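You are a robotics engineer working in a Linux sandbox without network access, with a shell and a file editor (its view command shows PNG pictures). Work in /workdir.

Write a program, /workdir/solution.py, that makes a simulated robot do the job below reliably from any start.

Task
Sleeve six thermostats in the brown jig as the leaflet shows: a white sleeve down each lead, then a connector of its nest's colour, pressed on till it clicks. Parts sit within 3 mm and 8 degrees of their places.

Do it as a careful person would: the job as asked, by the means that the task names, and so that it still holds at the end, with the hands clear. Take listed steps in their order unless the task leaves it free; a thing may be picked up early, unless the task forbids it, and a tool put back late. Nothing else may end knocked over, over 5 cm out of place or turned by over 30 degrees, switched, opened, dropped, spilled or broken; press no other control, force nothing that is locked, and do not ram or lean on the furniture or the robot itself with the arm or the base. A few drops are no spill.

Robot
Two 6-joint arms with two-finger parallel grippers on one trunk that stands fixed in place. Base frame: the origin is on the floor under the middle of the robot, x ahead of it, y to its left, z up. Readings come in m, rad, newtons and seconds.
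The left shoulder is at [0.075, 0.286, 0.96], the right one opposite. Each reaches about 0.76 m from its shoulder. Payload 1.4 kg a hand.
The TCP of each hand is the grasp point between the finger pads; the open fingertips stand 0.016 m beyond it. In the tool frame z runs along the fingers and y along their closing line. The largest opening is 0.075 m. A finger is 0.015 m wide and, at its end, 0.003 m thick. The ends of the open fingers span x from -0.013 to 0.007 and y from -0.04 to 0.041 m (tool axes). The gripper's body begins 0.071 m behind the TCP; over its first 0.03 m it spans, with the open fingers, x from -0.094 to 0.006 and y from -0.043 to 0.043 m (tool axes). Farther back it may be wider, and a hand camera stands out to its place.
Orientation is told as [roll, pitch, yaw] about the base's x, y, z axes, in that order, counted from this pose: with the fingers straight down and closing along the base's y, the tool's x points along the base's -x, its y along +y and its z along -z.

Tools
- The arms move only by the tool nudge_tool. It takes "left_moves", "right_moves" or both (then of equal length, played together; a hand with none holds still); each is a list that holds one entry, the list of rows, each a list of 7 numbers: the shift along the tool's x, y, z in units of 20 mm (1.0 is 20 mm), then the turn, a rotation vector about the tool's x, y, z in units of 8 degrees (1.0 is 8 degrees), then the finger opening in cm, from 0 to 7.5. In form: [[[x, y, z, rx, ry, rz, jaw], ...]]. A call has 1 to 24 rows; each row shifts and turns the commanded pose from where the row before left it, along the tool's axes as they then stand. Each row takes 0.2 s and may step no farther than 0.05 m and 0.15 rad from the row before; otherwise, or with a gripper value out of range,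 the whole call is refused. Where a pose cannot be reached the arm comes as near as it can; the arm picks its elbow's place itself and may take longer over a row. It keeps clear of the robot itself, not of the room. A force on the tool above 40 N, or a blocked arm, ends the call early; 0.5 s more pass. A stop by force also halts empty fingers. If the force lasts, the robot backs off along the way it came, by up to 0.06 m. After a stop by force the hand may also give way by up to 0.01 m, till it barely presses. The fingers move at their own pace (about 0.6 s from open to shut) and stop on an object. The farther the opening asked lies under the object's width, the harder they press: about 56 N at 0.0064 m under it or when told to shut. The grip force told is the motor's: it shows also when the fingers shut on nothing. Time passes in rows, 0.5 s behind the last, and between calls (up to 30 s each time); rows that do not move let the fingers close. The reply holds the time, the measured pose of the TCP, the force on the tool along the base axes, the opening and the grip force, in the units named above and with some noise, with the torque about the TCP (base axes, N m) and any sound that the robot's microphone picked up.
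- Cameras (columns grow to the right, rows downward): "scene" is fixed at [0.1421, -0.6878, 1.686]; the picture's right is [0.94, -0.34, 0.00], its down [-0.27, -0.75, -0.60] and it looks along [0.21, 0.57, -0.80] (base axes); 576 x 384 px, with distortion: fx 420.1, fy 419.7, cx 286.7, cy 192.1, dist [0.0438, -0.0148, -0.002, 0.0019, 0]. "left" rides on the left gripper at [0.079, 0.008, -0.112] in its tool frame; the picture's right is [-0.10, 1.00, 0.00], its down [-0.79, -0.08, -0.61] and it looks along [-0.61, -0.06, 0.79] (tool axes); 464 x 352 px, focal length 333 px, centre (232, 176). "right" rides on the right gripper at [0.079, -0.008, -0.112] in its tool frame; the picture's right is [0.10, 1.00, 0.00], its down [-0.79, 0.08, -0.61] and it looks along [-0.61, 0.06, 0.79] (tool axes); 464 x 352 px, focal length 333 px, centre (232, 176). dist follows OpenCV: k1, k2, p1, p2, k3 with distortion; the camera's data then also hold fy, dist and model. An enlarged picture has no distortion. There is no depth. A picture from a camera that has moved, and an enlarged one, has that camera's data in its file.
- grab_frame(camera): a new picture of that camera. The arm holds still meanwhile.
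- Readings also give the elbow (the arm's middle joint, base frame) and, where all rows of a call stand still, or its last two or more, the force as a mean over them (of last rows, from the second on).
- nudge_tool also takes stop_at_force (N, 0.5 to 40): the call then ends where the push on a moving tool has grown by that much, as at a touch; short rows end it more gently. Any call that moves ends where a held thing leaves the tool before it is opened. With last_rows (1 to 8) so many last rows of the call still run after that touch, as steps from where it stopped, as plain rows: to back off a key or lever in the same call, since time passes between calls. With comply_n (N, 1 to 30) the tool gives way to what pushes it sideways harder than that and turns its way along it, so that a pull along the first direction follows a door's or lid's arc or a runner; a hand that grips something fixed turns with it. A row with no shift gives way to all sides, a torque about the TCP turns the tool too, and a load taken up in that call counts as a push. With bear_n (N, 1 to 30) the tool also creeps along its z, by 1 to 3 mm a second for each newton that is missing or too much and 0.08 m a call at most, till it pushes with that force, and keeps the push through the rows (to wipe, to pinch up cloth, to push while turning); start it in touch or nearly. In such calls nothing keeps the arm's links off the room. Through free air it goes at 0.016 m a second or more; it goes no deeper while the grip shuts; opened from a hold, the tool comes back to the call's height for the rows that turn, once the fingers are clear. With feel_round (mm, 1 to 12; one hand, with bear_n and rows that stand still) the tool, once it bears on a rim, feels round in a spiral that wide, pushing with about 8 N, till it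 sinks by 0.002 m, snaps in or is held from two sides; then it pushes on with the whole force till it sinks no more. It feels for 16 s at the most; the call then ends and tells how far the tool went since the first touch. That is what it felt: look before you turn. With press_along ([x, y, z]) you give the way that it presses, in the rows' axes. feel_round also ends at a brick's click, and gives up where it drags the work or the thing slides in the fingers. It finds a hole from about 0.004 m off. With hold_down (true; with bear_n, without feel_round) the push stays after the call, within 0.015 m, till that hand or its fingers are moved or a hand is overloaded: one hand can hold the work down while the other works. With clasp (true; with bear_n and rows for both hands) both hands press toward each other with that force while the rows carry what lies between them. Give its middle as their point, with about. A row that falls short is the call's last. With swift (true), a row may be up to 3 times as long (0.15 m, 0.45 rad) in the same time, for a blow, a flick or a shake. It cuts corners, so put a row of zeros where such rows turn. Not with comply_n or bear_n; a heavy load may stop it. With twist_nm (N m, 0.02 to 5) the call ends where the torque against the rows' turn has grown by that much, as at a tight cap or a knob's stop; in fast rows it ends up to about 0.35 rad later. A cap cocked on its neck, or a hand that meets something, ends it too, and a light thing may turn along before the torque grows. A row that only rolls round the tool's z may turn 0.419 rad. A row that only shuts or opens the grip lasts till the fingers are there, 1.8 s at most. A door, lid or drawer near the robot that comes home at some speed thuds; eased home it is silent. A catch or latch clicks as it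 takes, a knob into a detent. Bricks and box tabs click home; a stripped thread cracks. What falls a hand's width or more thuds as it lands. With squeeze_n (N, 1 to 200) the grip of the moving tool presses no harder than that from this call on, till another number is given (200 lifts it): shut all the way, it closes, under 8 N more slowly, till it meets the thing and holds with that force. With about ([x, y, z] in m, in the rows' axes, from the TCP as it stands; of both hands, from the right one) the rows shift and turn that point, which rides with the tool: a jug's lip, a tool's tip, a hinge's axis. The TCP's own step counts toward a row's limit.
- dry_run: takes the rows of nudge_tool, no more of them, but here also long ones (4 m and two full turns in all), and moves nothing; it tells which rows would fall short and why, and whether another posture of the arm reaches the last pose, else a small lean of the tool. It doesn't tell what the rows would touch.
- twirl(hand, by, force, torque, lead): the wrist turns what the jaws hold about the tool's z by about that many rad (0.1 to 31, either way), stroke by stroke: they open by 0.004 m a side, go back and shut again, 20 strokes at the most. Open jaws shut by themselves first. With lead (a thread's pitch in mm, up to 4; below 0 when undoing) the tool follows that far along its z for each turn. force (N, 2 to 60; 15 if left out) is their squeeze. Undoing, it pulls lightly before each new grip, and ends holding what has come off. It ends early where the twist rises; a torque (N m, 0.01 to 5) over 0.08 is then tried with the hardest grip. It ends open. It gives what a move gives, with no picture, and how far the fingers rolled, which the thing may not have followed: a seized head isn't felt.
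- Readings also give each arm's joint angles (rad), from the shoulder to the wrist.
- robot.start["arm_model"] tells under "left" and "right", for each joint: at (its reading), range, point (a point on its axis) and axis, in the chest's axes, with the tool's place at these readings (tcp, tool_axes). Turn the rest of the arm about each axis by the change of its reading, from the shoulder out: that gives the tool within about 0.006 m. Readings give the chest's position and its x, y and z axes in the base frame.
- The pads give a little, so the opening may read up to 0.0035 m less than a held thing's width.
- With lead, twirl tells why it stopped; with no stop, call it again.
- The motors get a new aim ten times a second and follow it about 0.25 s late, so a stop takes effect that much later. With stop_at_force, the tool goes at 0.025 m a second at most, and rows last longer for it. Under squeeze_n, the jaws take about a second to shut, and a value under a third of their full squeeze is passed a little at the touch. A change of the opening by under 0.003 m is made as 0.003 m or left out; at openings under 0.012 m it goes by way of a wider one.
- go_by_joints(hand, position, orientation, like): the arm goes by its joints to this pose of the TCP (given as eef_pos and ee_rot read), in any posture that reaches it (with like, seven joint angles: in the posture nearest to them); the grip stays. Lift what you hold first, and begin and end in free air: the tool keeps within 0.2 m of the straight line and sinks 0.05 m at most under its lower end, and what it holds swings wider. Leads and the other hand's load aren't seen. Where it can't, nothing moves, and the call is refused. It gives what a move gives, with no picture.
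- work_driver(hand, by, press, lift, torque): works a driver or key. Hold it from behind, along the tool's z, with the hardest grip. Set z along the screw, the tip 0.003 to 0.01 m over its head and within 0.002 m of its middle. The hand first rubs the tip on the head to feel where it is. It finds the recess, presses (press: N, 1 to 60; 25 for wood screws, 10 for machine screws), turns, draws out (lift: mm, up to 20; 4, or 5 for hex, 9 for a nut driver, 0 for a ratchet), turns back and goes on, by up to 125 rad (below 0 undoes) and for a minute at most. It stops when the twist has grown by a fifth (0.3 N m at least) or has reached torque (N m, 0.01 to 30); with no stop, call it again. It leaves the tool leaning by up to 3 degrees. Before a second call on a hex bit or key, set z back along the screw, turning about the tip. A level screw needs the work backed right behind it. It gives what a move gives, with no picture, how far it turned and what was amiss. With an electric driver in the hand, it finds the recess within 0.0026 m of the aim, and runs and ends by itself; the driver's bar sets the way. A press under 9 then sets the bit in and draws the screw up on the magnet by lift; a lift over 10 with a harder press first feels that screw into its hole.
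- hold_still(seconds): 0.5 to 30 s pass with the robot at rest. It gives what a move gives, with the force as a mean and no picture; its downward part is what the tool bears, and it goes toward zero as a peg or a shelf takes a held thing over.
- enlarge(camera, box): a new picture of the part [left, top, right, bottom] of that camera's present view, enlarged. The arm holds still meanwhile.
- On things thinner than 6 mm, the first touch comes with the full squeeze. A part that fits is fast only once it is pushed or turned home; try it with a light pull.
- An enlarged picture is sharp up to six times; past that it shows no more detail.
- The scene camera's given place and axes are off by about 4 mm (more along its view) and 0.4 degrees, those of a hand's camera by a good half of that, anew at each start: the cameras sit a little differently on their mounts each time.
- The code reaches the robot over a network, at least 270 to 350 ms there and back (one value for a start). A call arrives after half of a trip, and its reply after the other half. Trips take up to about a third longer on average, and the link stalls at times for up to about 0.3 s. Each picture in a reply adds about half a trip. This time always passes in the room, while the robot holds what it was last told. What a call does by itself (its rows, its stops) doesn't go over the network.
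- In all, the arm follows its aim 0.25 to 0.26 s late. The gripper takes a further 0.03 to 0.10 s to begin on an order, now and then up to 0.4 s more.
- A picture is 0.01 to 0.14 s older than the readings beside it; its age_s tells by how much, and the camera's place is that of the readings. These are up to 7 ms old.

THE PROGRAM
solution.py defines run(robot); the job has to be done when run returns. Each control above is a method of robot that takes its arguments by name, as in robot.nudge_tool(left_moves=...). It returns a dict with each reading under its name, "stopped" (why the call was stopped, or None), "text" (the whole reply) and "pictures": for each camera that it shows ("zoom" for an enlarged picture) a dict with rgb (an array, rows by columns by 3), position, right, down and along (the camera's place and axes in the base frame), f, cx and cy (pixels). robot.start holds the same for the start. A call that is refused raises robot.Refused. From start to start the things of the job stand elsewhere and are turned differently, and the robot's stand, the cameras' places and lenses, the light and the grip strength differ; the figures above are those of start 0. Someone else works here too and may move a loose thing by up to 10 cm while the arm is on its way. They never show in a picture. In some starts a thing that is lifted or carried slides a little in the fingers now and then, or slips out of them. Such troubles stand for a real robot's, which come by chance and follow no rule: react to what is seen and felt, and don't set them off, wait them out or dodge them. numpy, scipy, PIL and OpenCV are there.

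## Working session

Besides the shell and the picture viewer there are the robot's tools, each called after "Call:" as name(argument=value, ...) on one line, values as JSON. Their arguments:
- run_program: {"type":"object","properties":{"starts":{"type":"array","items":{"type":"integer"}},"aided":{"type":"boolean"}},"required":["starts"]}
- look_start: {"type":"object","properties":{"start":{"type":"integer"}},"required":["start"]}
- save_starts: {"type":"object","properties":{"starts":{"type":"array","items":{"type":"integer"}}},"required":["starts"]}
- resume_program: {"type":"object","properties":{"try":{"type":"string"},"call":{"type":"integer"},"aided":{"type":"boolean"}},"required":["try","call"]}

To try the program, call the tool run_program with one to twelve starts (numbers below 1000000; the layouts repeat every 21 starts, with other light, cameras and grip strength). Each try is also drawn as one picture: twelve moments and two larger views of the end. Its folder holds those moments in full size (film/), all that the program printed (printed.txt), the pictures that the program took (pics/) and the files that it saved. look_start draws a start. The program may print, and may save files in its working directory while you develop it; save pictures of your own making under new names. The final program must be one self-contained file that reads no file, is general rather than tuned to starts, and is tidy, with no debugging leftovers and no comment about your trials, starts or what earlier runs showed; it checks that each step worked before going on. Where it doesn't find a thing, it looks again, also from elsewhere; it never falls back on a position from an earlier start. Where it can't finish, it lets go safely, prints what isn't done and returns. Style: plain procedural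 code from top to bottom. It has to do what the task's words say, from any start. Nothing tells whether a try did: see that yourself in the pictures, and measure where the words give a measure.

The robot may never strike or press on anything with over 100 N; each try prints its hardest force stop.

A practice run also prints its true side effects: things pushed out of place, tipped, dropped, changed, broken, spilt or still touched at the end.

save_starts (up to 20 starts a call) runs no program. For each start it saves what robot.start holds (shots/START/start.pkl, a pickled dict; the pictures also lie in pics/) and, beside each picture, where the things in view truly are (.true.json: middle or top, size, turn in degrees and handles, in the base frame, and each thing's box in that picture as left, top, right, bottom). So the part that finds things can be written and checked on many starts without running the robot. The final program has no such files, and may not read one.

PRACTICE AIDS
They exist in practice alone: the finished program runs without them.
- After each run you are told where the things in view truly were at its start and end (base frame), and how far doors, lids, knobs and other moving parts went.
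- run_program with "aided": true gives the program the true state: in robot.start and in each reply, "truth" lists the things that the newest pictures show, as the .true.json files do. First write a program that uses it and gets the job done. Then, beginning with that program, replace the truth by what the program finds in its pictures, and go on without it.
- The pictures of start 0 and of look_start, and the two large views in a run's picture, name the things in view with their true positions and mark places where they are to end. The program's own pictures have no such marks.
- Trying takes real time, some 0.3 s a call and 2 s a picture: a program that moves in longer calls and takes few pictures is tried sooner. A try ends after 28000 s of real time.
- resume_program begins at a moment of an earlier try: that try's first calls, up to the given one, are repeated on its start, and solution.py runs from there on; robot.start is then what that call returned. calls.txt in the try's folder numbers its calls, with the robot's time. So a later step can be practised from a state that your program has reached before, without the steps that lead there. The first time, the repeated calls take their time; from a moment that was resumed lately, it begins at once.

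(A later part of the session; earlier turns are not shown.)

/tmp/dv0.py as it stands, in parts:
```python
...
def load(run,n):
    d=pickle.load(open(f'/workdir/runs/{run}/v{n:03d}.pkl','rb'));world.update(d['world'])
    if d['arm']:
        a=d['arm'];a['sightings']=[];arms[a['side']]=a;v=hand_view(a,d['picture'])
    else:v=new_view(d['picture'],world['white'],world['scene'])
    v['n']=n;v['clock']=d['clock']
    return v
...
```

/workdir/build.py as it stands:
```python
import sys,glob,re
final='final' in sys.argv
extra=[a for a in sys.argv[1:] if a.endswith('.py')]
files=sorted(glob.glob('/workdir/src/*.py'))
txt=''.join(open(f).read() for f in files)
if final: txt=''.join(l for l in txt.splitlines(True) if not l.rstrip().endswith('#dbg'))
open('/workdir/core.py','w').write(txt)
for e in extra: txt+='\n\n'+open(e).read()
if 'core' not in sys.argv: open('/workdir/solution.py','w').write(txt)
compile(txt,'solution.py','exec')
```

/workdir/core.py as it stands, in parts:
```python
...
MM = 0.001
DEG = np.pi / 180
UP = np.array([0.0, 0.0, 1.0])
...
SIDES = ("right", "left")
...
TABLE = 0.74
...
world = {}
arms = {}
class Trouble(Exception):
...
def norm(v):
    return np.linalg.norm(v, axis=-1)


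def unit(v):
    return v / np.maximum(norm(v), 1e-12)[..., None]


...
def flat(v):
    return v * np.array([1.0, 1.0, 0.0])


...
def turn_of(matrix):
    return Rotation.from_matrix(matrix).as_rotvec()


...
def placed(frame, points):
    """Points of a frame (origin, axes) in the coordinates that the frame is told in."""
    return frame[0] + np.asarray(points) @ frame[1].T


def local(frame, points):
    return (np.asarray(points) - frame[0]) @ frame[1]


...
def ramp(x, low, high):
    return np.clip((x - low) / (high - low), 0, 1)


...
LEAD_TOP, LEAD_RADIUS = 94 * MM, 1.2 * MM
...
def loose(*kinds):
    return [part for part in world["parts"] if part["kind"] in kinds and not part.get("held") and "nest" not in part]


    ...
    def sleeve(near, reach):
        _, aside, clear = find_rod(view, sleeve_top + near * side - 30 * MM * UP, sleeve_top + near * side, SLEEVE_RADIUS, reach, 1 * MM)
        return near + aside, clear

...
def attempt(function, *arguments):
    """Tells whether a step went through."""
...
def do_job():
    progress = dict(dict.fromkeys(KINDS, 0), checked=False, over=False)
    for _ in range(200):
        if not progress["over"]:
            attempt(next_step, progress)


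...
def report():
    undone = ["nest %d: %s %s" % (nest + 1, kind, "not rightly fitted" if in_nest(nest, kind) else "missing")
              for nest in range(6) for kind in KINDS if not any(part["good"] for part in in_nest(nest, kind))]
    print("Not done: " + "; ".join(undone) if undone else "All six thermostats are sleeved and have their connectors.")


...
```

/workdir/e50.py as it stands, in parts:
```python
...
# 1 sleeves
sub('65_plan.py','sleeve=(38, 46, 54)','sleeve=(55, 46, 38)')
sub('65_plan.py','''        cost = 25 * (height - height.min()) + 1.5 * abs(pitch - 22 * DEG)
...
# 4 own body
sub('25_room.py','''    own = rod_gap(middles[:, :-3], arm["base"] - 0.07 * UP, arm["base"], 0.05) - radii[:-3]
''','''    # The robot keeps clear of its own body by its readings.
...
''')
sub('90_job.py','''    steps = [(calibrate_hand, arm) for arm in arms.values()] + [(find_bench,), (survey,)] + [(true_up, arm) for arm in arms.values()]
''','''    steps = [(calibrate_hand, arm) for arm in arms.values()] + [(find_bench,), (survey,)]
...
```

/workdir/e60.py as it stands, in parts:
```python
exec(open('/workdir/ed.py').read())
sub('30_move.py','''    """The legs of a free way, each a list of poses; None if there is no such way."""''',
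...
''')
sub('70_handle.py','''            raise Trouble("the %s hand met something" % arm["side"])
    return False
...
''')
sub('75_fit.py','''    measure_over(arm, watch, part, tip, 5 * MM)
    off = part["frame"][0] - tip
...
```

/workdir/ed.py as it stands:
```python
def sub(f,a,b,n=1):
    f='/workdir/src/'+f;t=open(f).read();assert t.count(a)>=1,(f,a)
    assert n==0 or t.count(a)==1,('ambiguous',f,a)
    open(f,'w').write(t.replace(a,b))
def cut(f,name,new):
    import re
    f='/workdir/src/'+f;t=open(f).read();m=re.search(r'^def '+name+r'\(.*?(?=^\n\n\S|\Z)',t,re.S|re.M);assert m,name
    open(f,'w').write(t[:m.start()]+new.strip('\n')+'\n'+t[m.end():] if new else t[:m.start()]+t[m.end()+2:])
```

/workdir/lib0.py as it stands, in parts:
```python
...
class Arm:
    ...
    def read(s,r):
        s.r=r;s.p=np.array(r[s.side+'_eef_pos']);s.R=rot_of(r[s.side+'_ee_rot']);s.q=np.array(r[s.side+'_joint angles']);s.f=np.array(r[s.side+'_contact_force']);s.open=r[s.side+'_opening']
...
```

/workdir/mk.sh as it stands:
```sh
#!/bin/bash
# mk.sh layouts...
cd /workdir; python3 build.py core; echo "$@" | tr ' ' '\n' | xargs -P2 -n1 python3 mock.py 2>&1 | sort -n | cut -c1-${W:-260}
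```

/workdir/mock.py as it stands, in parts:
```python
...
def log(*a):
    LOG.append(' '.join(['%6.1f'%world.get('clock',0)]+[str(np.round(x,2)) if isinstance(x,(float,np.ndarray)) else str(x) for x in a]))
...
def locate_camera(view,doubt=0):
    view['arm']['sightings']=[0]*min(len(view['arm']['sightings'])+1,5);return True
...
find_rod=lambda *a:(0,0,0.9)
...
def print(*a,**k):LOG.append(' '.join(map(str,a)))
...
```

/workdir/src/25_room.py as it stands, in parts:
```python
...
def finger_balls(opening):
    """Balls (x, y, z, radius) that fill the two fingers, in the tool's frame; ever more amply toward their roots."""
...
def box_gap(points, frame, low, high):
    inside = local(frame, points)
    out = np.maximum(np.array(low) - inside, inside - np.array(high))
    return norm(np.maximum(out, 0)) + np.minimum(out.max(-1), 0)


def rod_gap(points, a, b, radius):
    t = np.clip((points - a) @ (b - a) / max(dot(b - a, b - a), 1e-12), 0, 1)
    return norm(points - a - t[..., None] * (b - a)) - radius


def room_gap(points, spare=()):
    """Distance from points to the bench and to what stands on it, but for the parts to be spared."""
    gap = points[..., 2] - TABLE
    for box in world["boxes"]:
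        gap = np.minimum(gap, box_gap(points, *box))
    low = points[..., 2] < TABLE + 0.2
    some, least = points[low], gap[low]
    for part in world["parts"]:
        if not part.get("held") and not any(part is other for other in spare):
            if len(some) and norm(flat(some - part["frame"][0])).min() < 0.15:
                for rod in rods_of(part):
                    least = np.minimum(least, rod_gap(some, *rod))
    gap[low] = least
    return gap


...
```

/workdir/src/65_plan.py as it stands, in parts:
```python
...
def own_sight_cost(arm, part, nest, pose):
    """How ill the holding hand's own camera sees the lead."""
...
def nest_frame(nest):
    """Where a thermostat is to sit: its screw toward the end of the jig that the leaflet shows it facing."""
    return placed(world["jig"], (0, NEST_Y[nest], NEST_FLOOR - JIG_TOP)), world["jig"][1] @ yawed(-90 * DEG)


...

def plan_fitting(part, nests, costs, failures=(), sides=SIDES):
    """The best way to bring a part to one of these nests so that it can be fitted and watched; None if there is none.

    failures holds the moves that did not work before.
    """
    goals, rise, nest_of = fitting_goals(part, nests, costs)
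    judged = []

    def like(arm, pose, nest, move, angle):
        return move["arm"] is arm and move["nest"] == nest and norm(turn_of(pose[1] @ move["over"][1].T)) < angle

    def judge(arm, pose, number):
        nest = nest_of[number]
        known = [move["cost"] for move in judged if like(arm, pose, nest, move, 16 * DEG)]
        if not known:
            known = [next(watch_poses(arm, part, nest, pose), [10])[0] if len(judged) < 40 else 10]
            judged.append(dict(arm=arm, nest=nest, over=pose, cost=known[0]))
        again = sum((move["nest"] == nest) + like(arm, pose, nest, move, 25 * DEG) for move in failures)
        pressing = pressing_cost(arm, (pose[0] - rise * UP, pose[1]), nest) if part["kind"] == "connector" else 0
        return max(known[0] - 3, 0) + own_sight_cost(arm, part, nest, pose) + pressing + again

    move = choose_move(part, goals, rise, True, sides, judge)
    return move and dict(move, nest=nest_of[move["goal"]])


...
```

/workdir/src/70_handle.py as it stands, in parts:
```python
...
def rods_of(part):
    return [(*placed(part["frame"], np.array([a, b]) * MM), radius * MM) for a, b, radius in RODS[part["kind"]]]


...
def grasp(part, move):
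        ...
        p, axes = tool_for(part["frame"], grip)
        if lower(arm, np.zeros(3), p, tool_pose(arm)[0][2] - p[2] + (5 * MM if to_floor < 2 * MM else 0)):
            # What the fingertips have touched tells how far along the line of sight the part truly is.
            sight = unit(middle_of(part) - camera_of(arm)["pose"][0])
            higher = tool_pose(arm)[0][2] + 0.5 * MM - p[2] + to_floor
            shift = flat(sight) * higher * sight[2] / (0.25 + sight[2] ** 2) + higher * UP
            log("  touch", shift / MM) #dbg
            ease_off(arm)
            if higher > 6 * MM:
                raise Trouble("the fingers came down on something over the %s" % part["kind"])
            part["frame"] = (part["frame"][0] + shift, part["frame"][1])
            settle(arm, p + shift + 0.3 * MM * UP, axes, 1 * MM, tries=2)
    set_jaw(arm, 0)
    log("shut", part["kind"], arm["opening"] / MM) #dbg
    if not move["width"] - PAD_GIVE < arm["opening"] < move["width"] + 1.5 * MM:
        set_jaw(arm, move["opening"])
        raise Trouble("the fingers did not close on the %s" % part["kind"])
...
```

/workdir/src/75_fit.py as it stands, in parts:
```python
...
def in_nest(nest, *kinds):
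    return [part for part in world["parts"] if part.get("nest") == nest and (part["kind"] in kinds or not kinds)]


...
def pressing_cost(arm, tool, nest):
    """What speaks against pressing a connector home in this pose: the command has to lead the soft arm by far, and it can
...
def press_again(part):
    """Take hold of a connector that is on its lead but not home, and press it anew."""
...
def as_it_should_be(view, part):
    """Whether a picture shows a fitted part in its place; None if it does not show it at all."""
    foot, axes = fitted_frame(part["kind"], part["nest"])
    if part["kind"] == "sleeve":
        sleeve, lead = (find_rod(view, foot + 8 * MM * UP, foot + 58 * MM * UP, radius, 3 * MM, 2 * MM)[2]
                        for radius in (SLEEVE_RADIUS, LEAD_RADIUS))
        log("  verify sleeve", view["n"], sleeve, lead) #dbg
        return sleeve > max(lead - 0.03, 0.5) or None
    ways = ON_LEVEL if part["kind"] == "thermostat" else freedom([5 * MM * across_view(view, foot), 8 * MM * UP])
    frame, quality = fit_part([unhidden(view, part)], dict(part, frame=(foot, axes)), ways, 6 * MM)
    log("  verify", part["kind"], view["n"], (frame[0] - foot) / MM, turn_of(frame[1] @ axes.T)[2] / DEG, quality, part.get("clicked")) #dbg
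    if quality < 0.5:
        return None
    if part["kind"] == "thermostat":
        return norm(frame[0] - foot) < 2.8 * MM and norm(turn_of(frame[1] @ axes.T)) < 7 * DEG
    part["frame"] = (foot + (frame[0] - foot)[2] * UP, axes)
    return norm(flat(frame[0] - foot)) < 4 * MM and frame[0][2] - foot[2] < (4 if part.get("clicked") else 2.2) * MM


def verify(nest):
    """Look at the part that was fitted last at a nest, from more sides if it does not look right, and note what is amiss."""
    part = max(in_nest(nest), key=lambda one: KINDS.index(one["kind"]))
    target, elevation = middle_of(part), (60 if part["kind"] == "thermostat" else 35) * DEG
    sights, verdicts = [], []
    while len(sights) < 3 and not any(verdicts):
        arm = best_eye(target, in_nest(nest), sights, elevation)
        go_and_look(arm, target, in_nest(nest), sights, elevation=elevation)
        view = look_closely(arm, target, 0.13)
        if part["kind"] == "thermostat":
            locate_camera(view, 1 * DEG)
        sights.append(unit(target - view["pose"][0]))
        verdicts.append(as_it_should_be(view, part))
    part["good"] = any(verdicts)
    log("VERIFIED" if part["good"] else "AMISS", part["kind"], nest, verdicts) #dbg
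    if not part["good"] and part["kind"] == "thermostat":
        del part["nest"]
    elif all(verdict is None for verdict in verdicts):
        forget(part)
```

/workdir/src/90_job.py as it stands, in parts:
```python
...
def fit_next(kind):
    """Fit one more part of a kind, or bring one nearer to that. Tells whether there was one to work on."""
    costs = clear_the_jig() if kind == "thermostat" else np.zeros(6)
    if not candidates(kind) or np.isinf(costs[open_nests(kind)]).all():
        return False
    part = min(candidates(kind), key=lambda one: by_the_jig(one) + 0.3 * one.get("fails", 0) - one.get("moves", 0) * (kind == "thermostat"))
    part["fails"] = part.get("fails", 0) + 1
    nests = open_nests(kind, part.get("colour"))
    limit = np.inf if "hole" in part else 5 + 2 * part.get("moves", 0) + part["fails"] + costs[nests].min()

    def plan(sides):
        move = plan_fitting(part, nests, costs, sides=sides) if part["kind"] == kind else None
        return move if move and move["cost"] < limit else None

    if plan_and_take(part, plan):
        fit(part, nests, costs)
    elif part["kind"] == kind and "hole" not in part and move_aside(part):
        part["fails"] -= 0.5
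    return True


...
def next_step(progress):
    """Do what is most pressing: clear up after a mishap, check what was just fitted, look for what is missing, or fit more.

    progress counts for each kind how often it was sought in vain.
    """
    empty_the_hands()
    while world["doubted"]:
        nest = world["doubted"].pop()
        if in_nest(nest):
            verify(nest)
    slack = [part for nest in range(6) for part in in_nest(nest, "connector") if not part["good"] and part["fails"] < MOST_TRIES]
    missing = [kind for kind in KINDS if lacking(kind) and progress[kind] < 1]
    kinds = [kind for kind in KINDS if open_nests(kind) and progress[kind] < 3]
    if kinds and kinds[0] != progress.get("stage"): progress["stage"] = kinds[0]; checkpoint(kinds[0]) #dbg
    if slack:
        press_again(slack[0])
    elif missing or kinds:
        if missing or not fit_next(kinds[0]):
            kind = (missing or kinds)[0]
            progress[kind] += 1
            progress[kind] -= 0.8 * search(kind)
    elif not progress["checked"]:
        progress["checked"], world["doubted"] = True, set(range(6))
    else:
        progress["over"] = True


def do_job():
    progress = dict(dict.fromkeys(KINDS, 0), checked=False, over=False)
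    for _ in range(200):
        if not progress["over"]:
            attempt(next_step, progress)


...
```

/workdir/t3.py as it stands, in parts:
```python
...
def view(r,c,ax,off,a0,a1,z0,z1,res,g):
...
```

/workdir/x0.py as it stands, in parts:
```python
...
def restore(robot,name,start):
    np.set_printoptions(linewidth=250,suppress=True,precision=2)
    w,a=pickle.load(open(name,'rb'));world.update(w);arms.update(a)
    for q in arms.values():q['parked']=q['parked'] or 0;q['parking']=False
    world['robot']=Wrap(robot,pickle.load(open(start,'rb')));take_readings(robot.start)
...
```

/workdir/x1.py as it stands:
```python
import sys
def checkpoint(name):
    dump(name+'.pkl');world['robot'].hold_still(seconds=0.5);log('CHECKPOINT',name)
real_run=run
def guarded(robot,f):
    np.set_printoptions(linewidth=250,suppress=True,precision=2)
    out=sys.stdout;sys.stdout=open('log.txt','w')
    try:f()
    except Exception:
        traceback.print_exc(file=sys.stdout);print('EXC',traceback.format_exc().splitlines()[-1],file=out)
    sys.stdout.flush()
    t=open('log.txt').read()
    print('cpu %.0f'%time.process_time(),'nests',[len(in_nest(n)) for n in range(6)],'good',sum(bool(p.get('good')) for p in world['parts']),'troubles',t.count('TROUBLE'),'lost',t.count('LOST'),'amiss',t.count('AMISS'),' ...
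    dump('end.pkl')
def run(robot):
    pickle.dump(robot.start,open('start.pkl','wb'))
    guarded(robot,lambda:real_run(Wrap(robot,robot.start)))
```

```bash
cd /workdir && cat > e61.py <<'E'
exec(open('/workdir/ed.py').read())
cut('25_room.py','room_gap','''
def parts_gap(points, spare):
    """Distance from points to the parts on the bench, but for those to be spared."""
    gap, low = np.full(points.shape[:-1], np.inf), points[..., 2] < TABLE + 0.2
    some, least = points[low], gap[low]
    for part in world["parts"]:
        if not part.get("held") and not any(part is other for other in spare):
            if len(some) and norm(flat(some - part["frame"][0])).min() < 0.15:
                for rod in rods_of(part):
                    least = np.minimum(least, rod_gap(some, *rod))
    gap[low] = least
    return gap


def room_gap(points, spare=()):
    """The same for the bench and all that stands on it."""
    gap = np.minimum(points[..., 2] - TABLE, parts_gap(points, spare))
    for box in world["boxes"]:
        gap = np.minimum(gap, box_gap(points, *box))
    return gap
''')
sub('65_plan.py','''def plan_fitting(part''','''def brushing_cost(part, nest, pose):
    """What speaks against fingers that end close by the other leads: the hand's lean is corrected as it goes down."""
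    fingers = finger_balls(0.016)
    gap = parts_gap(placed(pose, fingers[:, :3]), [part] + in_nest(nest)) - fingers[:, 3]
    return 3 * ramp(-gap.min(), -15 * MM, -3 * MM)


def plan_fitting(part''')
sub('65_plan.py','''        pressing = pressing_cost(arm, (pose[0] - rise * UP, pose[1]), nest) if part["kind"] == "connector" else 0
        return max(known[0] - 3, 0) + own_sight_cost(arm, part, nest, pose) + pressing + again
''','''        end = (pose[0] - rise * UP, pose[1])
        pressing = pressing_cost(arm, end, nest) if part["kind"] == "connector" else 0
        return max(known[0] - 3, 0) + own_sight_cost(arm, part, nest, pose) + brushing_cost(part, nest, end) + pressing + again
''')
sub('75_fit.py','''    if part["kind"] == "thermostat":
        return norm(frame[0] - foot) < 2.8 * MM and norm(turn_of(frame[1] @ axes.T)) < 7 * DEG
''','''    if part["kind"] == "thermostat":
        return norm(frame[0] - foot) < 2.8 * MM and norm(turn_of(frame[1] @ axes.T)) < 7 * DEG
''')
sub('75_fit.py','''def verify(nest):''','''def sits_askew(view, nest):
    """Whether the lead in a nest leans, as it does if its thermostat has one side up on the rim."""
    low, high, clear = find_rod(view, *(nest_frame(nest)[0] + np.outer((14, 64), MM * UP)), LEAD_RADIUS, 6 * MM, 8 * MM)
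    log("  lean", view["n"], (high - low) / MM, clear) #dbg
    return clear > 0.65 and abs(high - low) > 1.8 * MM


def verify(nest):''')
sub('75_fit.py','''        if part["kind"] == "thermostat":
            locate_camera(view, 1 * DEG)
        sights.append(unit(target - view["pose"][0]))
''','''        if part["kind"] == "thermostat":
            locate_camera(view, 1 * DEG)
            if sits_askew(view, nest):
                verdicts = [False]
                break
        sights.append(unit(target - view["pose"][0]))
''')
sub('70_handle.py','''            if higher > 6 * MM:''','''            if higher > (6 if by_a_wall else 8) * MM:''')
sub('90_job.py','''    limit = np.inf if "hole" in part else 5 + 2 * part.get("moves", 0) + part["fails"] + costs[nests].min()

    def plan(sides):
        move = plan_fitting(part, nests, costs, sides=sides) if part["kind"] == kind else None
        return move if move and move["cost"] < limit else None
''','''    limit = 5 + 2 * part.get("moves", 0) + part["fails"] + costs[nests].min()
    choices = [nests]
    if "hole" in part:
        # The nest that lies farthest from the holder comes first: only the nearest sleeves can be brought to it.
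        choices, limit, costs = [nests[:1], nests], np.inf, 2.0 * (np.arange(6) != nests[0])

    def plan(sides):
        moves = (plan_fitting(part, some, costs, sides=sides) for some in choices if part["kind"] == kind)
        return next((move for move in moves if move and move["cost"] < limit), None)
''')
sub('90_job.py','''    progress counts for each kind how often it was sought in vain.
''','''    progress counts for each kind how often it was sought in vain, and lists the stages before which all nests are checked anew.
''')
sub('90_job.py','''    if slack:
        press_again(slack[0])
    elif missing or kinds:''','''    stage = (kinds + ["end"])[0]
    if slack:
        press_again(slack[0])
    elif stage in progress["checks"] and not missing:
        progress["checks"].remove(stage)
        world["doubted"] = set(range(6))
    elif missing or kinds:''')
sub('90_job.py','''    elif not progress["checked"]:
        progress["checked"], world["doubted"] = True, set(range(6))
''','')
sub('90_job.py','checked=False, over=False','checks=["sleeve", "end"], over=False')
E
python3 e61.py && cat x7.py && grep -n "CHECKPOINT" runs/048_start4207/log.txt && grep -n "hold_still" runs/048_start4207/calls.txt; cat mock.py | head -150
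```

```text
def run(robot):
    restore(robot,'/workdir/runs/038_start1024/sleeve.pkl','/workdir/runs/038_start1024/start.pkl')
    for q in arms.values():q['hemmed_in']=0;q['aim']=q['reading']
    def job():
        for _ in range(3):attempt(fit_next,'sleeve')
        while world['doubted']:
            n=world['doubted'].pop()
            attempt(verify,n)
    guarded(robot,job)
12:  75.4 CHECKPOINT thermostat
243:1011.9 CHECKPOINT sleeve
658:2525.6 CHECKPOINT connector
39:39 76.7 s hold_still
547:547 1015.5 s hold_still
1421:1421 2527.5 s hold_still
# mock.py layouts... : kinematic dry run of the whole job
import sys,os
os.environ['OMP_NUM_THREADS']='1';os.environ['OPENBLAS_NUM_THREADS']='1'
exec(open('/workdir/core.py').read())
np.set_printoptions(linewidth=250,suppress=True,precision=2)
LOG=[]
def log(*a):
    LOG.append(' '.join(['%6.1f'%world.get('clock',0)]+[str(np.round(x,2)) if isinstance(x,(float,np.ndarray)) else str(x) for x in a]))
def play(arm,poses,rest=0,**o):
    if poses:arm['aim']=arm['reading']=poses[-1]
    arm['opening']=arm['jaw'] if arm['jaw']>0 else arm['opening']
    world['clock']+=0.2*(len(poses)+rest)+0.9
    if poses and joint_room(arm,*poses[-1])<-0.02:log('REACH',arm['side'],joint_room(arm,*poses[-1]))
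    return dict(stopped=None,text='')
def look(arm,point=None,zoom=1.0):
    world['clock']+=0.6
    return dict(camera_of(arm),arm=arm,n=0,free=np.ones((352,464),np.float32))
def locate_camera(view,doubt=0):
    view['arm']['sightings']=[0]*min(len(view['arm']['sightings'])+1,5);return True
update_parts=note_dots=lambda view:None
parts_in=lambda view,colours=None:[dict(kind=p['kind'],colour=p['colour'],frame=p['frame']) for p in loose('thermostat','connector') if p['colour'] in colours]
unhidden=lambda view,part:view
fit_either_way=lambda views,part,ways,reach=0:(part['frame'],0.9,0.1)
fit_part=lambda views,part,ways,reach=0:(part['frame'],0.9)
find_rod=lambda *a:(0,0,0.9)
find_end=lambda *a:(0,0,0.9)
fit_level=lambda view,edges,x,*a:(x,0.9)
def examine(arm,part):
    go_and_look(arm,middle_of(part),[part]);part.update(examined=arm['side'],sights=[])
    if part['kind']=='connector' and near_a_step(middle_of(part)):go_and_look(arm,middle_of(part),[part],[unit(middle_of(part)-camera_of(arm)['pose'][0])])
def examine_rod(arm,part):
    go_and_look(arm,pale_ends(part).mean(0),[part]);part.update(examined=arm['side'])
    if part['kind']=='sleeve' and not stands(part) and int(part.get('fails',0))%3==2:part['frame']=reversed_frame(part)
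follow_streaks=lambda *a:None
def lower(arm,point,goal,drop,pace=0):
    z=placed(tool_pose(arm),point)[2]
    if goal[2]<TABLE+0.07:drop=min(drop,z-goal[2])
    step(arm,-drop*UP);world['clock']+=6
    return False
real_grasp=grasp
def grasp(part,move):
    real=globals()['set_jaw']
    def sj(arm,o,**k):
        arm['jaw']=o;arm['opening']=max(o,move['width'])
    globals()['set_jaw']=sj
    try:real_grasp(part,move)
    finally:globals()['set_jaw']=real
def press(arm,watcher,part,nest,*a):
    step(arm,-6*MM*UP);world['clock']+=25;part['clicked']=True
checkpoint=lambda name:log('CHECKPOINT',name)
print_=print
def print(*a,**k):LOG.append(' '.join(map(str,a)))
exec(open('/workdir/mock_extra.py').read())
def load_layout(s):
    w,a,st=pickle.loads(pickle.load(open('/workdir/layouts.pkl','rb'))[s%100])
    class R:start=st;Refused=KeyError
    world.clear();world.update(w,robot=R,clock=0,doubted=set(),forgotten=[]);world['boxes']=ROBOT_BODY+world['boxes'][1:];arms.clear();arms.update(a);[q.update(hemmed_in=0) for q in a.values()]
    rng=np.random.default_rng(s)
    world['colours']=list(rng.permutation(['red','blue','yellow']*2))
    if len(loose('thermostat'))<6:world['parts'].append(dict(kind='thermostat',colour='yellow',frame=(placed(world['jig'],(-0.12,0.3,-0.014)),np.eye(3)),detail=1000))
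    for c in COLOURS:
        while sum(p['colour']==c for p in loose('connector'))<2:
            q=placed(world['jig'],(rng.uniform(-0.15,0.13),rng.uniform(-0.35,0.1),TABLE-JIG_TOP+4.5*MM))
            if q[0]>0.24 and room_gap((q+6*MM*UP)[None])[0]>10*MM and min(box_gap(q,*b) for b in world['boxes'])>0.018 and min(norm(flat(middle_of(p)-q)) for p in world['parts'])>0.035:
                Rr=yawed(rng.uniform(0,6.3))@LYING;world['parts'].append(dict(kind='connector',colour=c,frame=(q-Rr@MIDDLES['connector'],Rr),detail=1000))
    for arm in arms.values():
        arm['aim']=arm['reading']=parked_pose(arm,0.9);arm['parked']=0.9;arm['sightings']=[0,0,0];arm['follow']=0;arm['limits'][4]=arm['limits'][4].clip(-80*DEG,80*DEG)
        for k,v in new_fields.items():arm.setdefault(k,v)
if __name__=='__main__':
  for s in map(int,sys.argv[1:]):
    if s%100==4:continue
    load_layout(s);LOG.clear();t0=time.process_time()
    try:do_job();stand_back();report()
    except Exception:LOG.append(traceback.format_exc());print_('EXC',traceback.format_exc().splitlines()[-3:])
    open(f'/workdir/mocklog/{s}.txt','w').write('\n'.join(LOG)+'\n')
    pickle.dump(({k:v for k,v in world.items() if k!='robot'},arms),open(f'/workdir/mocklog/{s}.pkl','wb'))
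    T='\n'.join(LOG);import re,collections
    c=collections.Counter(re.sub(r'^.*?TROUBLE:? ?','',l)[:60] for l in LOG if 'TROUBLE' in l)
    print_(s,'nests',''.join(str(len(in_nest(n))) for n in range(6)),'t %.0f cpu %.0f'%(world['clock'],time.process_time()-t0),'aside',T.count('ASIDE'),'reach',T.count('REACH'),'amiss',T.count('AMISS'),dict(c),flush=True)
```

```bash
cd /workdir && cat > x7.py <<'E'
def run(robot):
    R='/workdir/runs/048_start4207/'
    restore(robot,R+'sleeve.pkl',R+'start.pkl')
    for q in arms.values():q['aim']=q['reading']
    def job():
        do_job();any(attempt(stand_back) for _ in range(4));report()
    guarded(robot,job)
E
python3 build.py x0.py x1.py x7.py; (nohup ./mk.sh 3 10 12 18 0 1 2 5 6 7 8 9 11 13 14 15 16 17 19 > mock_all.txt 2>&1 &) ; sleep 5; echo started
```

```text
started
```

Call:
resume_program(try="048_start4207", call=547)

```text
start 4207: the program ran to its end; ended at 2488 s after 939 calls; force stops 0; side effects: none; picture: runs/049_start4207/film.png
truly, at the start (base frame, m): stiff-lead thermostat middle [0.29, -0.164, 0.787], turned 11.0 degrees; short sleeve middle [0.264, -0.495, 0.777], turned -135.0 degrees; stiff-lead thermostat middle [0.537, -0.147, 0.787], turned 94.0 degrees; short sleeve middle [0.235, -0.525, 0.777], turned -135.0 degrees; stiff-lead thermostat middle [0.456, -0.055, 0.787], turned 6.0 degrees; short sleeve middle [0.205, -0.554, 0.777], turned -135.0 degrees; stiff-lead thermostat middle [0.583, -0.271, 0.787], turned 112.0 degrees; short sleeve middle [0.296, -0.526, 0.777], turned -135.0 degrees; stiff-lead thermostat middle [0.64, -0.006, 0.787], turned 114.0 degrees; short sleeve middle [0.266, -0.556, 0.777], turned -135.0 degrees; stiff-lead thermostat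 middle [0.516, 0.013, 0.787], turned 106.0 degrees; short sleeve middle [0.236, -0.585, 0.777], turned -135.0 degrees; red connector middle [0.434, -0.234, 0.759], turned -176.0 degrees; yellow connector middle [0.389, -0.37, 0.745], turned -105.0 degrees; blue connector middle [0.219, -0.298, 0.745], turned 141.0 degrees; red connector middle [0.462, -0.418, 0.745], turned 27.0 degrees
truly, at the end (base frame, m): stiff-lead thermostat middle [0.327, -0.358, 0.796], turned -135.0 degrees; short sleeve middle [0.463, -0.223, 0.791], turned -99.0 degrees; stiff-lead thermostat middle [0.464, -0.223, 0.796], turned -136.0 degrees; short sleeve middle [0.395, -0.291, 0.791], turned -158.0 degrees; stiff-lead thermostat middle [0.362, -0.324, 0.796], turned -135.0 degrees; short sleeve middle [0.327, -0.359, 0.791], turned -50.0 degrees; stiff-lead thermostat middle [0.395, -0.291, 0.796], turned -136.0 degrees; short sleeve middle [0.43, -0.256, 0.791], turned -137.0 degrees; stiff-lead thermostat middle [0.294, -0.392, 0.796], turned -135.0 degrees; short sleeve middle [0.361, -0.324, 0.791], turned -166.0 degrees; stiff-lead thermostat middle [0.429, -0.256, 0.796], turned -135.0 degrees; short sleeve middle [0.293, -0.392, 0.791], turned -178.0 degrees; red connector middle [0.327, -0.358, 0.845], turned 137.0 degrees; blue connector middle [0.361, -0.324, 0.845], turned 112.0 degrees; yellow connector middle [0.395, -0.291, 0.845], turned 144.0 degrees; blue connector middle [0.429, -0.256, 0.845], turned 165.0 degrees
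cpu 118 nests [3, 3, 3, 3, 3, 3] good 18 troubles 4 lost 1 amiss 1 clock 2487 aside 2
```

```bash
cd /workdir; grep -E "TAKE|FIT|ASIDE|AMISS|LOST|SEARCH|STRAY|TROUBLE|STOPPED|thud|gone|held up|lean|seated|Not done|All six" runs/049_start4207/log.txt | cut -c1-130 | head -70; cat mock_all.txt; for s in 3 10 12 18 6; do echo == $s; grep -E "TAKE sleeve|FIT sleeve" mocklog/$s.txt | cut -c8-90 | paste - - | cut -c1-170; done
```

```text
1031.2   lean 161 0.0 0.86
1036.0   lean 163 -0.12 0.82
1040.8   lean 165 -0.19 0.84
1045.6   lean 167 -0.25 0.84
1050.6   lean 169 -4.59 0.84
1050.6 AMISS thermostat 4 [False]
1054.1   lean 171 0.34 0.85
1064.0 TAKE thermostat yellow right cost 0.38 pitch 25.0 grip [ 0.  0. 47.] 22.4
1076.6 TROUBLE: the thermostat lies otherwise than was thought
1083.5 TAKE thermostat yellow right cost 0.9 pitch -12.5 grip [ 0.  0. 35.] 22.4
1102.7 FIT thermostat 4 0.41 -12.76
1137.7 seated? [-0.14  0.61  1.13] [-0.11 -0.23  0.23]
1147.7   lean 186 0.16 0.9
1155.9 TAKE sleeve None right cost 0.6 pitch 25.0 grip [ 0.  0. 55.] 25.0
1176.7 FIT sleeve 0 0.56 25.04
1252.0 TAKE sleeve None right cost 0.49 pitch 25.0 grip [ 0.  0. 55.] 25.0
1272.2 FIT sleeve 1 0.42 25.23
1334.9 TAKE sleeve None right cost 0.41 pitch 25.0 grip [ 0.  0. 55.] 25.0
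1350.3 FIT sleeve 2 0.35 25.16
1413.1 TAKE sleeve None right cost 0.41 pitch 25.0 grip [ 0.  0. 55.] 25.0
1434.0 FIT sleeve 3 0.37 25.14
1496.4 TAKE sleeve None right cost 0.41 pitch 25.0 grip [ 0.  0. 55.] 25.0
1511.2 FIT sleeve 4 0.35 25.09
1572.0 TAKE sleeve None right cost 0.66 pitch 25.0 grip [ 0.  0. 55.] 25.0
1591.5 FIT sleeve 5 0.59 25.23
1608.6 TROUBLE in fit: the end of the sleeve does not show
1611.0 FIT sleeve 5 1.55 25.23
1671.2 TAKE connector yellow right cost 0.21 pitch -22.5 grip [13.08  0.   20.47] 20.0
1694.9 FIT connector 2 0.06 67.5
1768.2 TAKE connector red right cost 0.0 pitch -15.0 grip [-13.01  -0.    18.86] 20.0
1784.2 TROUBLE: the connector is not between the fingers
1795.4 TAKE connector blue right cost 0.01 pitch -15.0 grip [-13.01  -0.    18.86] 20.0
1821.5 FIT connector 1 0.02 74.87
1891.9 TAKE connector red right cost 0.02 pitch -15.0 grip [13.01 -0.   12.14] 20.0
1927.0 ASIDE connector [ 289.51 -183.55  747.5 ]
1936.8 STOPPED right stopped in row 10 (right hand): the held thing left the tool; the commanded pose is now the measured one [-1.
1936.8 TROUBLE: a part slipped out of the right hand
1936.8 LOST connector [ 290.75 -183.78  761.99]
1948.1 TAKE connector red right cost 0.61 pitch -7.5 grip [-12.65  -0.    17.2 ] 20.0
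1972.0 FIT connector 0 0.41 82.19
2047.6 TAKE connector red right cost 2.35 pitch -15.0 grip [13.01  0.   18.86] 20.0
2072.7 FIT connector 4 1.43 74.88
2162.2 TAKE connector blue right cost 4.14 pitch -10.0 grip [12.8   6.26 13.  ] 37.0
2200.2 ASIDE connector [ 262.67 -117.34  747.5 ]
2248.4 TAKE connector yellow right cost 4.67 pitch -30.0 grip [14.57  3.1  22.  ] 14.0
2292.9 FIT connector 5 1.26 60.54
2369.0 gone connector red [ 377.93 -153.32  744.5 ]
2369.0 TAKE connector blue right cost 0.6 pitch -22.5 grip [-13.08  -0.    20.47] 20.0
2393.0 FIT connector 3 0.42 67.28
All six thermostats are sleeved and have their connectors.
0 nests 333333 t 1710 cpu 106 aside 5 reach 0 amiss 0 {}
1 nests 333333 t 1726 cpu 98 aside 6 reach 0 amiss 0 {}
2 nests 333333 t 1603 cpu 94 aside 3 reach 0 amiss 0 {}
3 nests 333333 t 1658 cpu 107 aside 4 reach 0 amiss 0 {}
5 nests 333333 t 1861 cpu 108 aside 8 reach 0 amiss 0 {}
6 nests 333333 t 1521 cpu 77 aside 4 reach 0 amiss 0 {}
7 nests 333333 t 1709 cpu 93 aside 6 reach 0 amiss 0 {}
8 nests 333333 t 1678 cpu 98 aside 6 reach 0 amiss 0 {}
9 nests 333333 t 1682 cpu 97 aside 4 reach 0 amiss 0 {}
10 nests 333333 t 1789 cpu 112 aside 6 reach 0 amiss 0 {}
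11 nests 333333 t 1467 cpu 75 aside 2 reach 0 amiss 0 {}
12 nests 333333 t 1836 cpu 113 aside 7 reach 0 amiss 0 {}
13 nests 333333 t 1701 cpu 98 aside 5 reach 0 amiss 0 {}
14 nests 333333 t 1845 cpu 115 aside 7 reach 0 amiss 0 {}
15 nests 333333 t 1686 cpu 101 aside 5 reach 0 amiss 0 {}
16 nests 333333 t 1542 cpu 87 aside 3 reach 0 amiss 0 {}
17 nests 333333 t 1585 cpu 94 aside 4 reach 0 amiss 0 {}
18 nests 333333 t 1715 cpu 107 aside 4 reach 0 amiss 0 {}
19 nests 333333 t 1710 cpu 98 aside 5 reach 0 amiss 0 {}
== 3
TAKE sleeve None left cost 3.08 pitch 40.0 grip [ 0.  0. 46.] 25.0	FIT sleeve 0 0.46 40.0
TAKE sleeve None right cost 4.51 pitch 47.5 grip [ 0.  0. 46.] 25.0	FIT sleeve 1 1.51 47.5
TAKE sleeve None right cost 3.95 pitch 40.0 grip [ 0.  0. 46.] 25.0	FIT sleeve 2 1.8 40.0
TAKE sleeve None right cost 1.33 pitch 32.5 grip [ 0.  0. 55.] 25.0	FIT sleeve 3 0.39 32.5
TAKE sleeve None right cost 0.5 pitch 25.0 grip [ 0.  0. 55.] 25.0	FIT sleeve 4 0.43 25.0
TAKE sleeve None right cost 0.41 pitch 25.0 grip [ 0.  0. 55.] 25.0	FIT sleeve 5 0.33 25.0
== 10
TAKE sleeve None right cost 2.94 pitch 40.0 grip [ 0.  0. 46.] 25.0	FIT sleeve 0 0.79 40.0
TAKE sleeve None right cost 1.35 pitch 32.5 grip [ 0.  0. 55.] 25.0	FIT sleeve 1 0.41 32.5
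TAKE sleeve None right cost 0.54 pitch 25.0 grip [ 0.  0. 55.] 25.0	FIT sleeve 2 0.46 25.0
TAKE sleeve None right cost 0.41 pitch 25.0 grip [ 0.  0. 55.] 25.0	FIT sleeve 3 0.33 25.0
TAKE sleeve None right cost 0.41 pitch 25.0 grip [ 0.  0. 55.] 25.0	FIT sleeve 4 0.33 25.0
TAKE sleeve None right cost 0.41 pitch 25.0 grip [ 0.  0. 55.] 25.0	FIT sleeve 5 0.33 25.0
== 12
TAKE sleeve None left cost 4.16 pitch 55.0 grip [ 0.  0. 38.] 25.0	FIT sleeve 0 0.41 55.0
TAKE sleeve None right cost 3.79 pitch 40.0 grip [ 0.  0. 46.] 25.0	FIT sleeve 1 1.65 40.0
TAKE sleeve None right cost 1.57 pitch 32.5 grip [ 0.  0. 55.] 25.0	FIT sleeve 2 0.63 32.5
TAKE sleeve None right cost 0.76 pitch 25.0 grip [ 0.  0. 55.] 25.0	FIT sleeve 3 0.68 25.0
TAKE sleeve None right cost 0.41 pitch 25.0 grip [ 0.  0. 55.] 25.0	FIT sleeve 4 0.33 25.0
TAKE sleeve None right cost 0.41 pitch 25.0 grip [ 0.  0. 55.] 25.0	FIT sleeve 5 0.33 25.0
== 18
TAKE sleeve None left cost 4.17 pitch 55.0 grip [ 0.  0. 38.] 25.0	FIT sleeve 0 0.41 55.0
TAKE sleeve None right cost 3.13 pitch 40.0 grip [ 0.  0. 46.] 25.0	FIT sleeve 1 0.98 40.0
TAKE sleeve None right cost 1.54 pitch 32.5 grip [ 0.  0. 55.] 25.0	FIT sleeve 2 0.6 32.5
TAKE sleeve None right cost 0.74 pitch 25.0 grip [ 0.  0. 55.] 25.0	FIT sleeve 3 0.66 25.0
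TAKE sleeve None right cost 0.41 pitch 25.0 grip [ 0.  0. 55.] 25.0	FIT sleeve 4 0.33 25.0
TAKE sleeve None right cost 0.41 pitch 25.0 grip [ 0.  0. 55.] 25.0	FIT sleeve 5 0.33 25.0
== 6
TAKE sleeve None right cost 0.41 pitch 25.0 grip [ 0.  0. 55.] 25.0	FIT sleeve 0 0.33 25.0
TAKE sleeve None right cost 0.64 pitch 25.0 grip [ 0.  0. 55.] 25.0	FIT sleeve 1 0.56 25.0
TAKE sleeve None right cost 0.41 pitch 25.0 grip [ 0.  0. 55.] 25.0	FIT sleeve 2 0.33 25.0
TAKE sleeve None right cost 0.41 pitch 25.0 grip [ 0.  0. 55.] 25.0	FIT sleeve 3 0.33 25.0
TAKE sleeve None right cost 1.08 pitch 25.0 grip [ 0.  0. 55.] 25.0	FIT sleeve 4 0.9 25.0
TAKE sleeve None right cost 0.81 pitch 25.0 grip [ 0.  0. 55.] 25.0	FIT sleeve 5 0.33 25.0
```

```bash
cd /workdir && cat > t48.py <<'E'
import os,sys
os.environ['OMP_NUM_THREADS']='1';os.environ['OPENBLAS_NUM_THREADS']='1'
exec(open('/workdir/core.py').read())
np.set_printoptions(linewidth=250,suppress=True,precision=1)
for r in sys.argv[1:]:
    w,a=pickle.load(open('runs/048_start%s/sleeve.pkl'%r,'rb'));world.update(w);arms.update(a)
    P=list(world['parts']);S=sorted(loose('sleeve'),key=by_the_jig)
    print(r,'errors right',a['right']['errors'][:10]/DEG,a['right']['errors'][10:13]/MM,'leaflet',local(world['jig'],world['screens'][-1][0][0])/MM)
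    for nest in (0,1):
      for mode in ('all','nearer gone'):
        out=[]
        for k,s in enumerate(S):
            world['parts']=[p for p in P if mode=='all' or not any(p is o for o in S[:k])]
            t=[]
            for side in SIDES:
                m=plan_fitting(s,[nest],np.zeros(6),sides=[side])
                t.append('%s %4.1f/%2.0f'%(side[0],m['cost'],local(s['frame'],m['pose'][0])[2]/MM) if m else '%s    -   '%side[0])
            out.append(' '.join(t))
        print('  nest',nest,'%-11s'%mode,' | '.join(out),flush=True)
    print('  holes',[tuple((s['hole'][:2]/MM).round().astype(int).tolist()) for s in S])
E
(python3 t48.py 4210 4203 > o1.txt 2>&1 &); python3 t48.py 4212 4218 > o2.txt 2>&1; sleep 20; cat o1.txt o2.txt
```

```text
4210 errors right [-0.  -0.2 -0.2  1.2 -0.  -1.5  0.4  0.5  1.4  0.9] [ 7.   3.6 -0.1] leaflet [219.  -52.9 -14. ]
  nest 0 all         r    -    l  4.3/38 | r  4.0/46 l    -    | r    -    l  7.1/38 | r  4.0/46 l    -    | r    -    l    -    | r  4.0/46 l    -   
  nest 0 nearer gone r    -    l  4.3/38 | r  4.0/46 l    -    | r    -    l  5.6/38 | r  4.0/46 l    -    | r    -    l    -    | r  4.0/46 l    -   
  nest 1 all         r  3.0/46 l  4.7/46 | r  3.0/46 l    -    | r  3.0/46 l  8.5/38 | r  3.0/46 l    -    | r  3.0/46 l    -    | r  3.0/46 l    -   
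  nest 1 nearer gone r  3.0/46 l  4.7/46 | r  3.0/46 l    -    | r  3.0/46 l  6.9/38 | r  3.0/46 l    -    | r  3.0/46 l    -    | r  3.0/46 l    -   
  holes [(22, 42), (66, 42), (22, 0), (66, 0), (22, -42), (66, -42)]
4203 errors right [ 0.3  0.3 -0.8  0.6 -1.2 -1.9 -0.2  1.3  1.9 -0.4] [10.9 -9.3  1.2] leaflet [237.7  -1.4 -14. ]
  nest 0 all         r    -    l  3.1/46 | r  6.3/38 l  4.7/46 | r    -    l  4.1/46 | r    -    l    -    | r    -    l  6.1/38 | r    -    l    -   
  nest 0 nearer gone r    -    l  3.1/46 | r  6.2/38 l  4.7/38 | r    -    l  3.8/46 | r  6.5/38 l  5.8/38 | r    -    l  5.8/38 | r    -    l    -   
  nest 1 all         r    -    l  4.1/46 | r  4.7/46 l  6.0/46 | r    -    l  5.3/46 | r  4.7/46 l    -    | r    -    l  9.1/38 | r  4.7/46 l    -   
  nest 1 nearer gone r    -    l  4.1/46 | r  4.7/46 l  6.0/46 | r    -    l  5.1/46 | r  4.7/46 l  8.8/38 | r    -    l  8.8/38 | r  4.7/46 l    -   
  holes [(22, 42), (66, 42), (22, 0), (66, 0), (22, -42), (66, -42)]
4212 errors right [-0.1 -0.3  0.2 -2.9 -0.7  0.4  0.1  0.9  1.3  1.8] [-9.3 -3.5  3.9] leaflet [240.4 -15.9 -14. ]
  nest 0 all         r    -    l  4.0/46 | r  4.3/46 l  6.8/38 | r    -    l  5.7/38 | r  4.3/46 l    -    | r  4.3/46 l    -    | r  4.4/46 l    -   
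  nest 0 nearer gone r    -    l  4.0/46 | r  4.3/46 l  6.4/38 | r    -    l  5.2/38 | r  4.3/46 l    -    | r  4.3/46 l    -    | r  4.4/46 l    -   
  nest 1 all         r  3.9/46 l  5.0/46 | r  3.9/46 l  9.8/38 | r  3.9/46 l  8.7/38 | r  3.9/46 l    -    | r  3.9/46 l    -    | r  4.5/46 l    -   
  nest 1 nearer gone r  3.9/46 l  5.0/46 | r  3.9/46 l  9.4/38 | r  3.9/46 l  8.2/38 | r  3.9/46 l    -    | r  3.9/46 l    -    | r  4.5/46 l    -   
  holes [(22, 42), (66, 42), (22, 0), (66, 0), (22, -42), (66, -42)]
4218 errors right [-0.3 -0.  -0.6 -1.9  0.9 -0.6  0.2  0.5  1.6  0.5] [-6.3  5.2 -0.3] leaflet [239.7  29.4 -14. ]
  nest 0 all         r    -    l  4.5/38 | r  4.5/46 l    -    | r    -    l  7.3/38 | r  4.5/46 l    -    | r    -    l    -    | r  4.5/46 l    -   
  nest 0 nearer gone r    -    l  4.5/38 | r  4.5/46 l    -    | r    -    l  5.7/38 | r  4.5/46 l    -    | r    -    l    -    | r  4.9/46 l    -   
  nest 1 all         r  3.4/46 l  5.9/46 | r  3.4/46 l    -    | r  3.4/46 l 10.3/38 | r  3.4/46 l    -    | r  3.4/46 l    -    | r  3.4/46 l    -   
  nest 1 nearer gone r  3.4/46 l  5.9/46 | r  3.4/46 l    -    | r  3.4/46 l  8.7/38 | r  3.4/46 l    -    | r  3.4/46 l    -    | r  3.4/46 l    -   
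  holes [(22, 42), (66, 42), (22, 0), (66, 0), (22, -42), (66, -42)]
```

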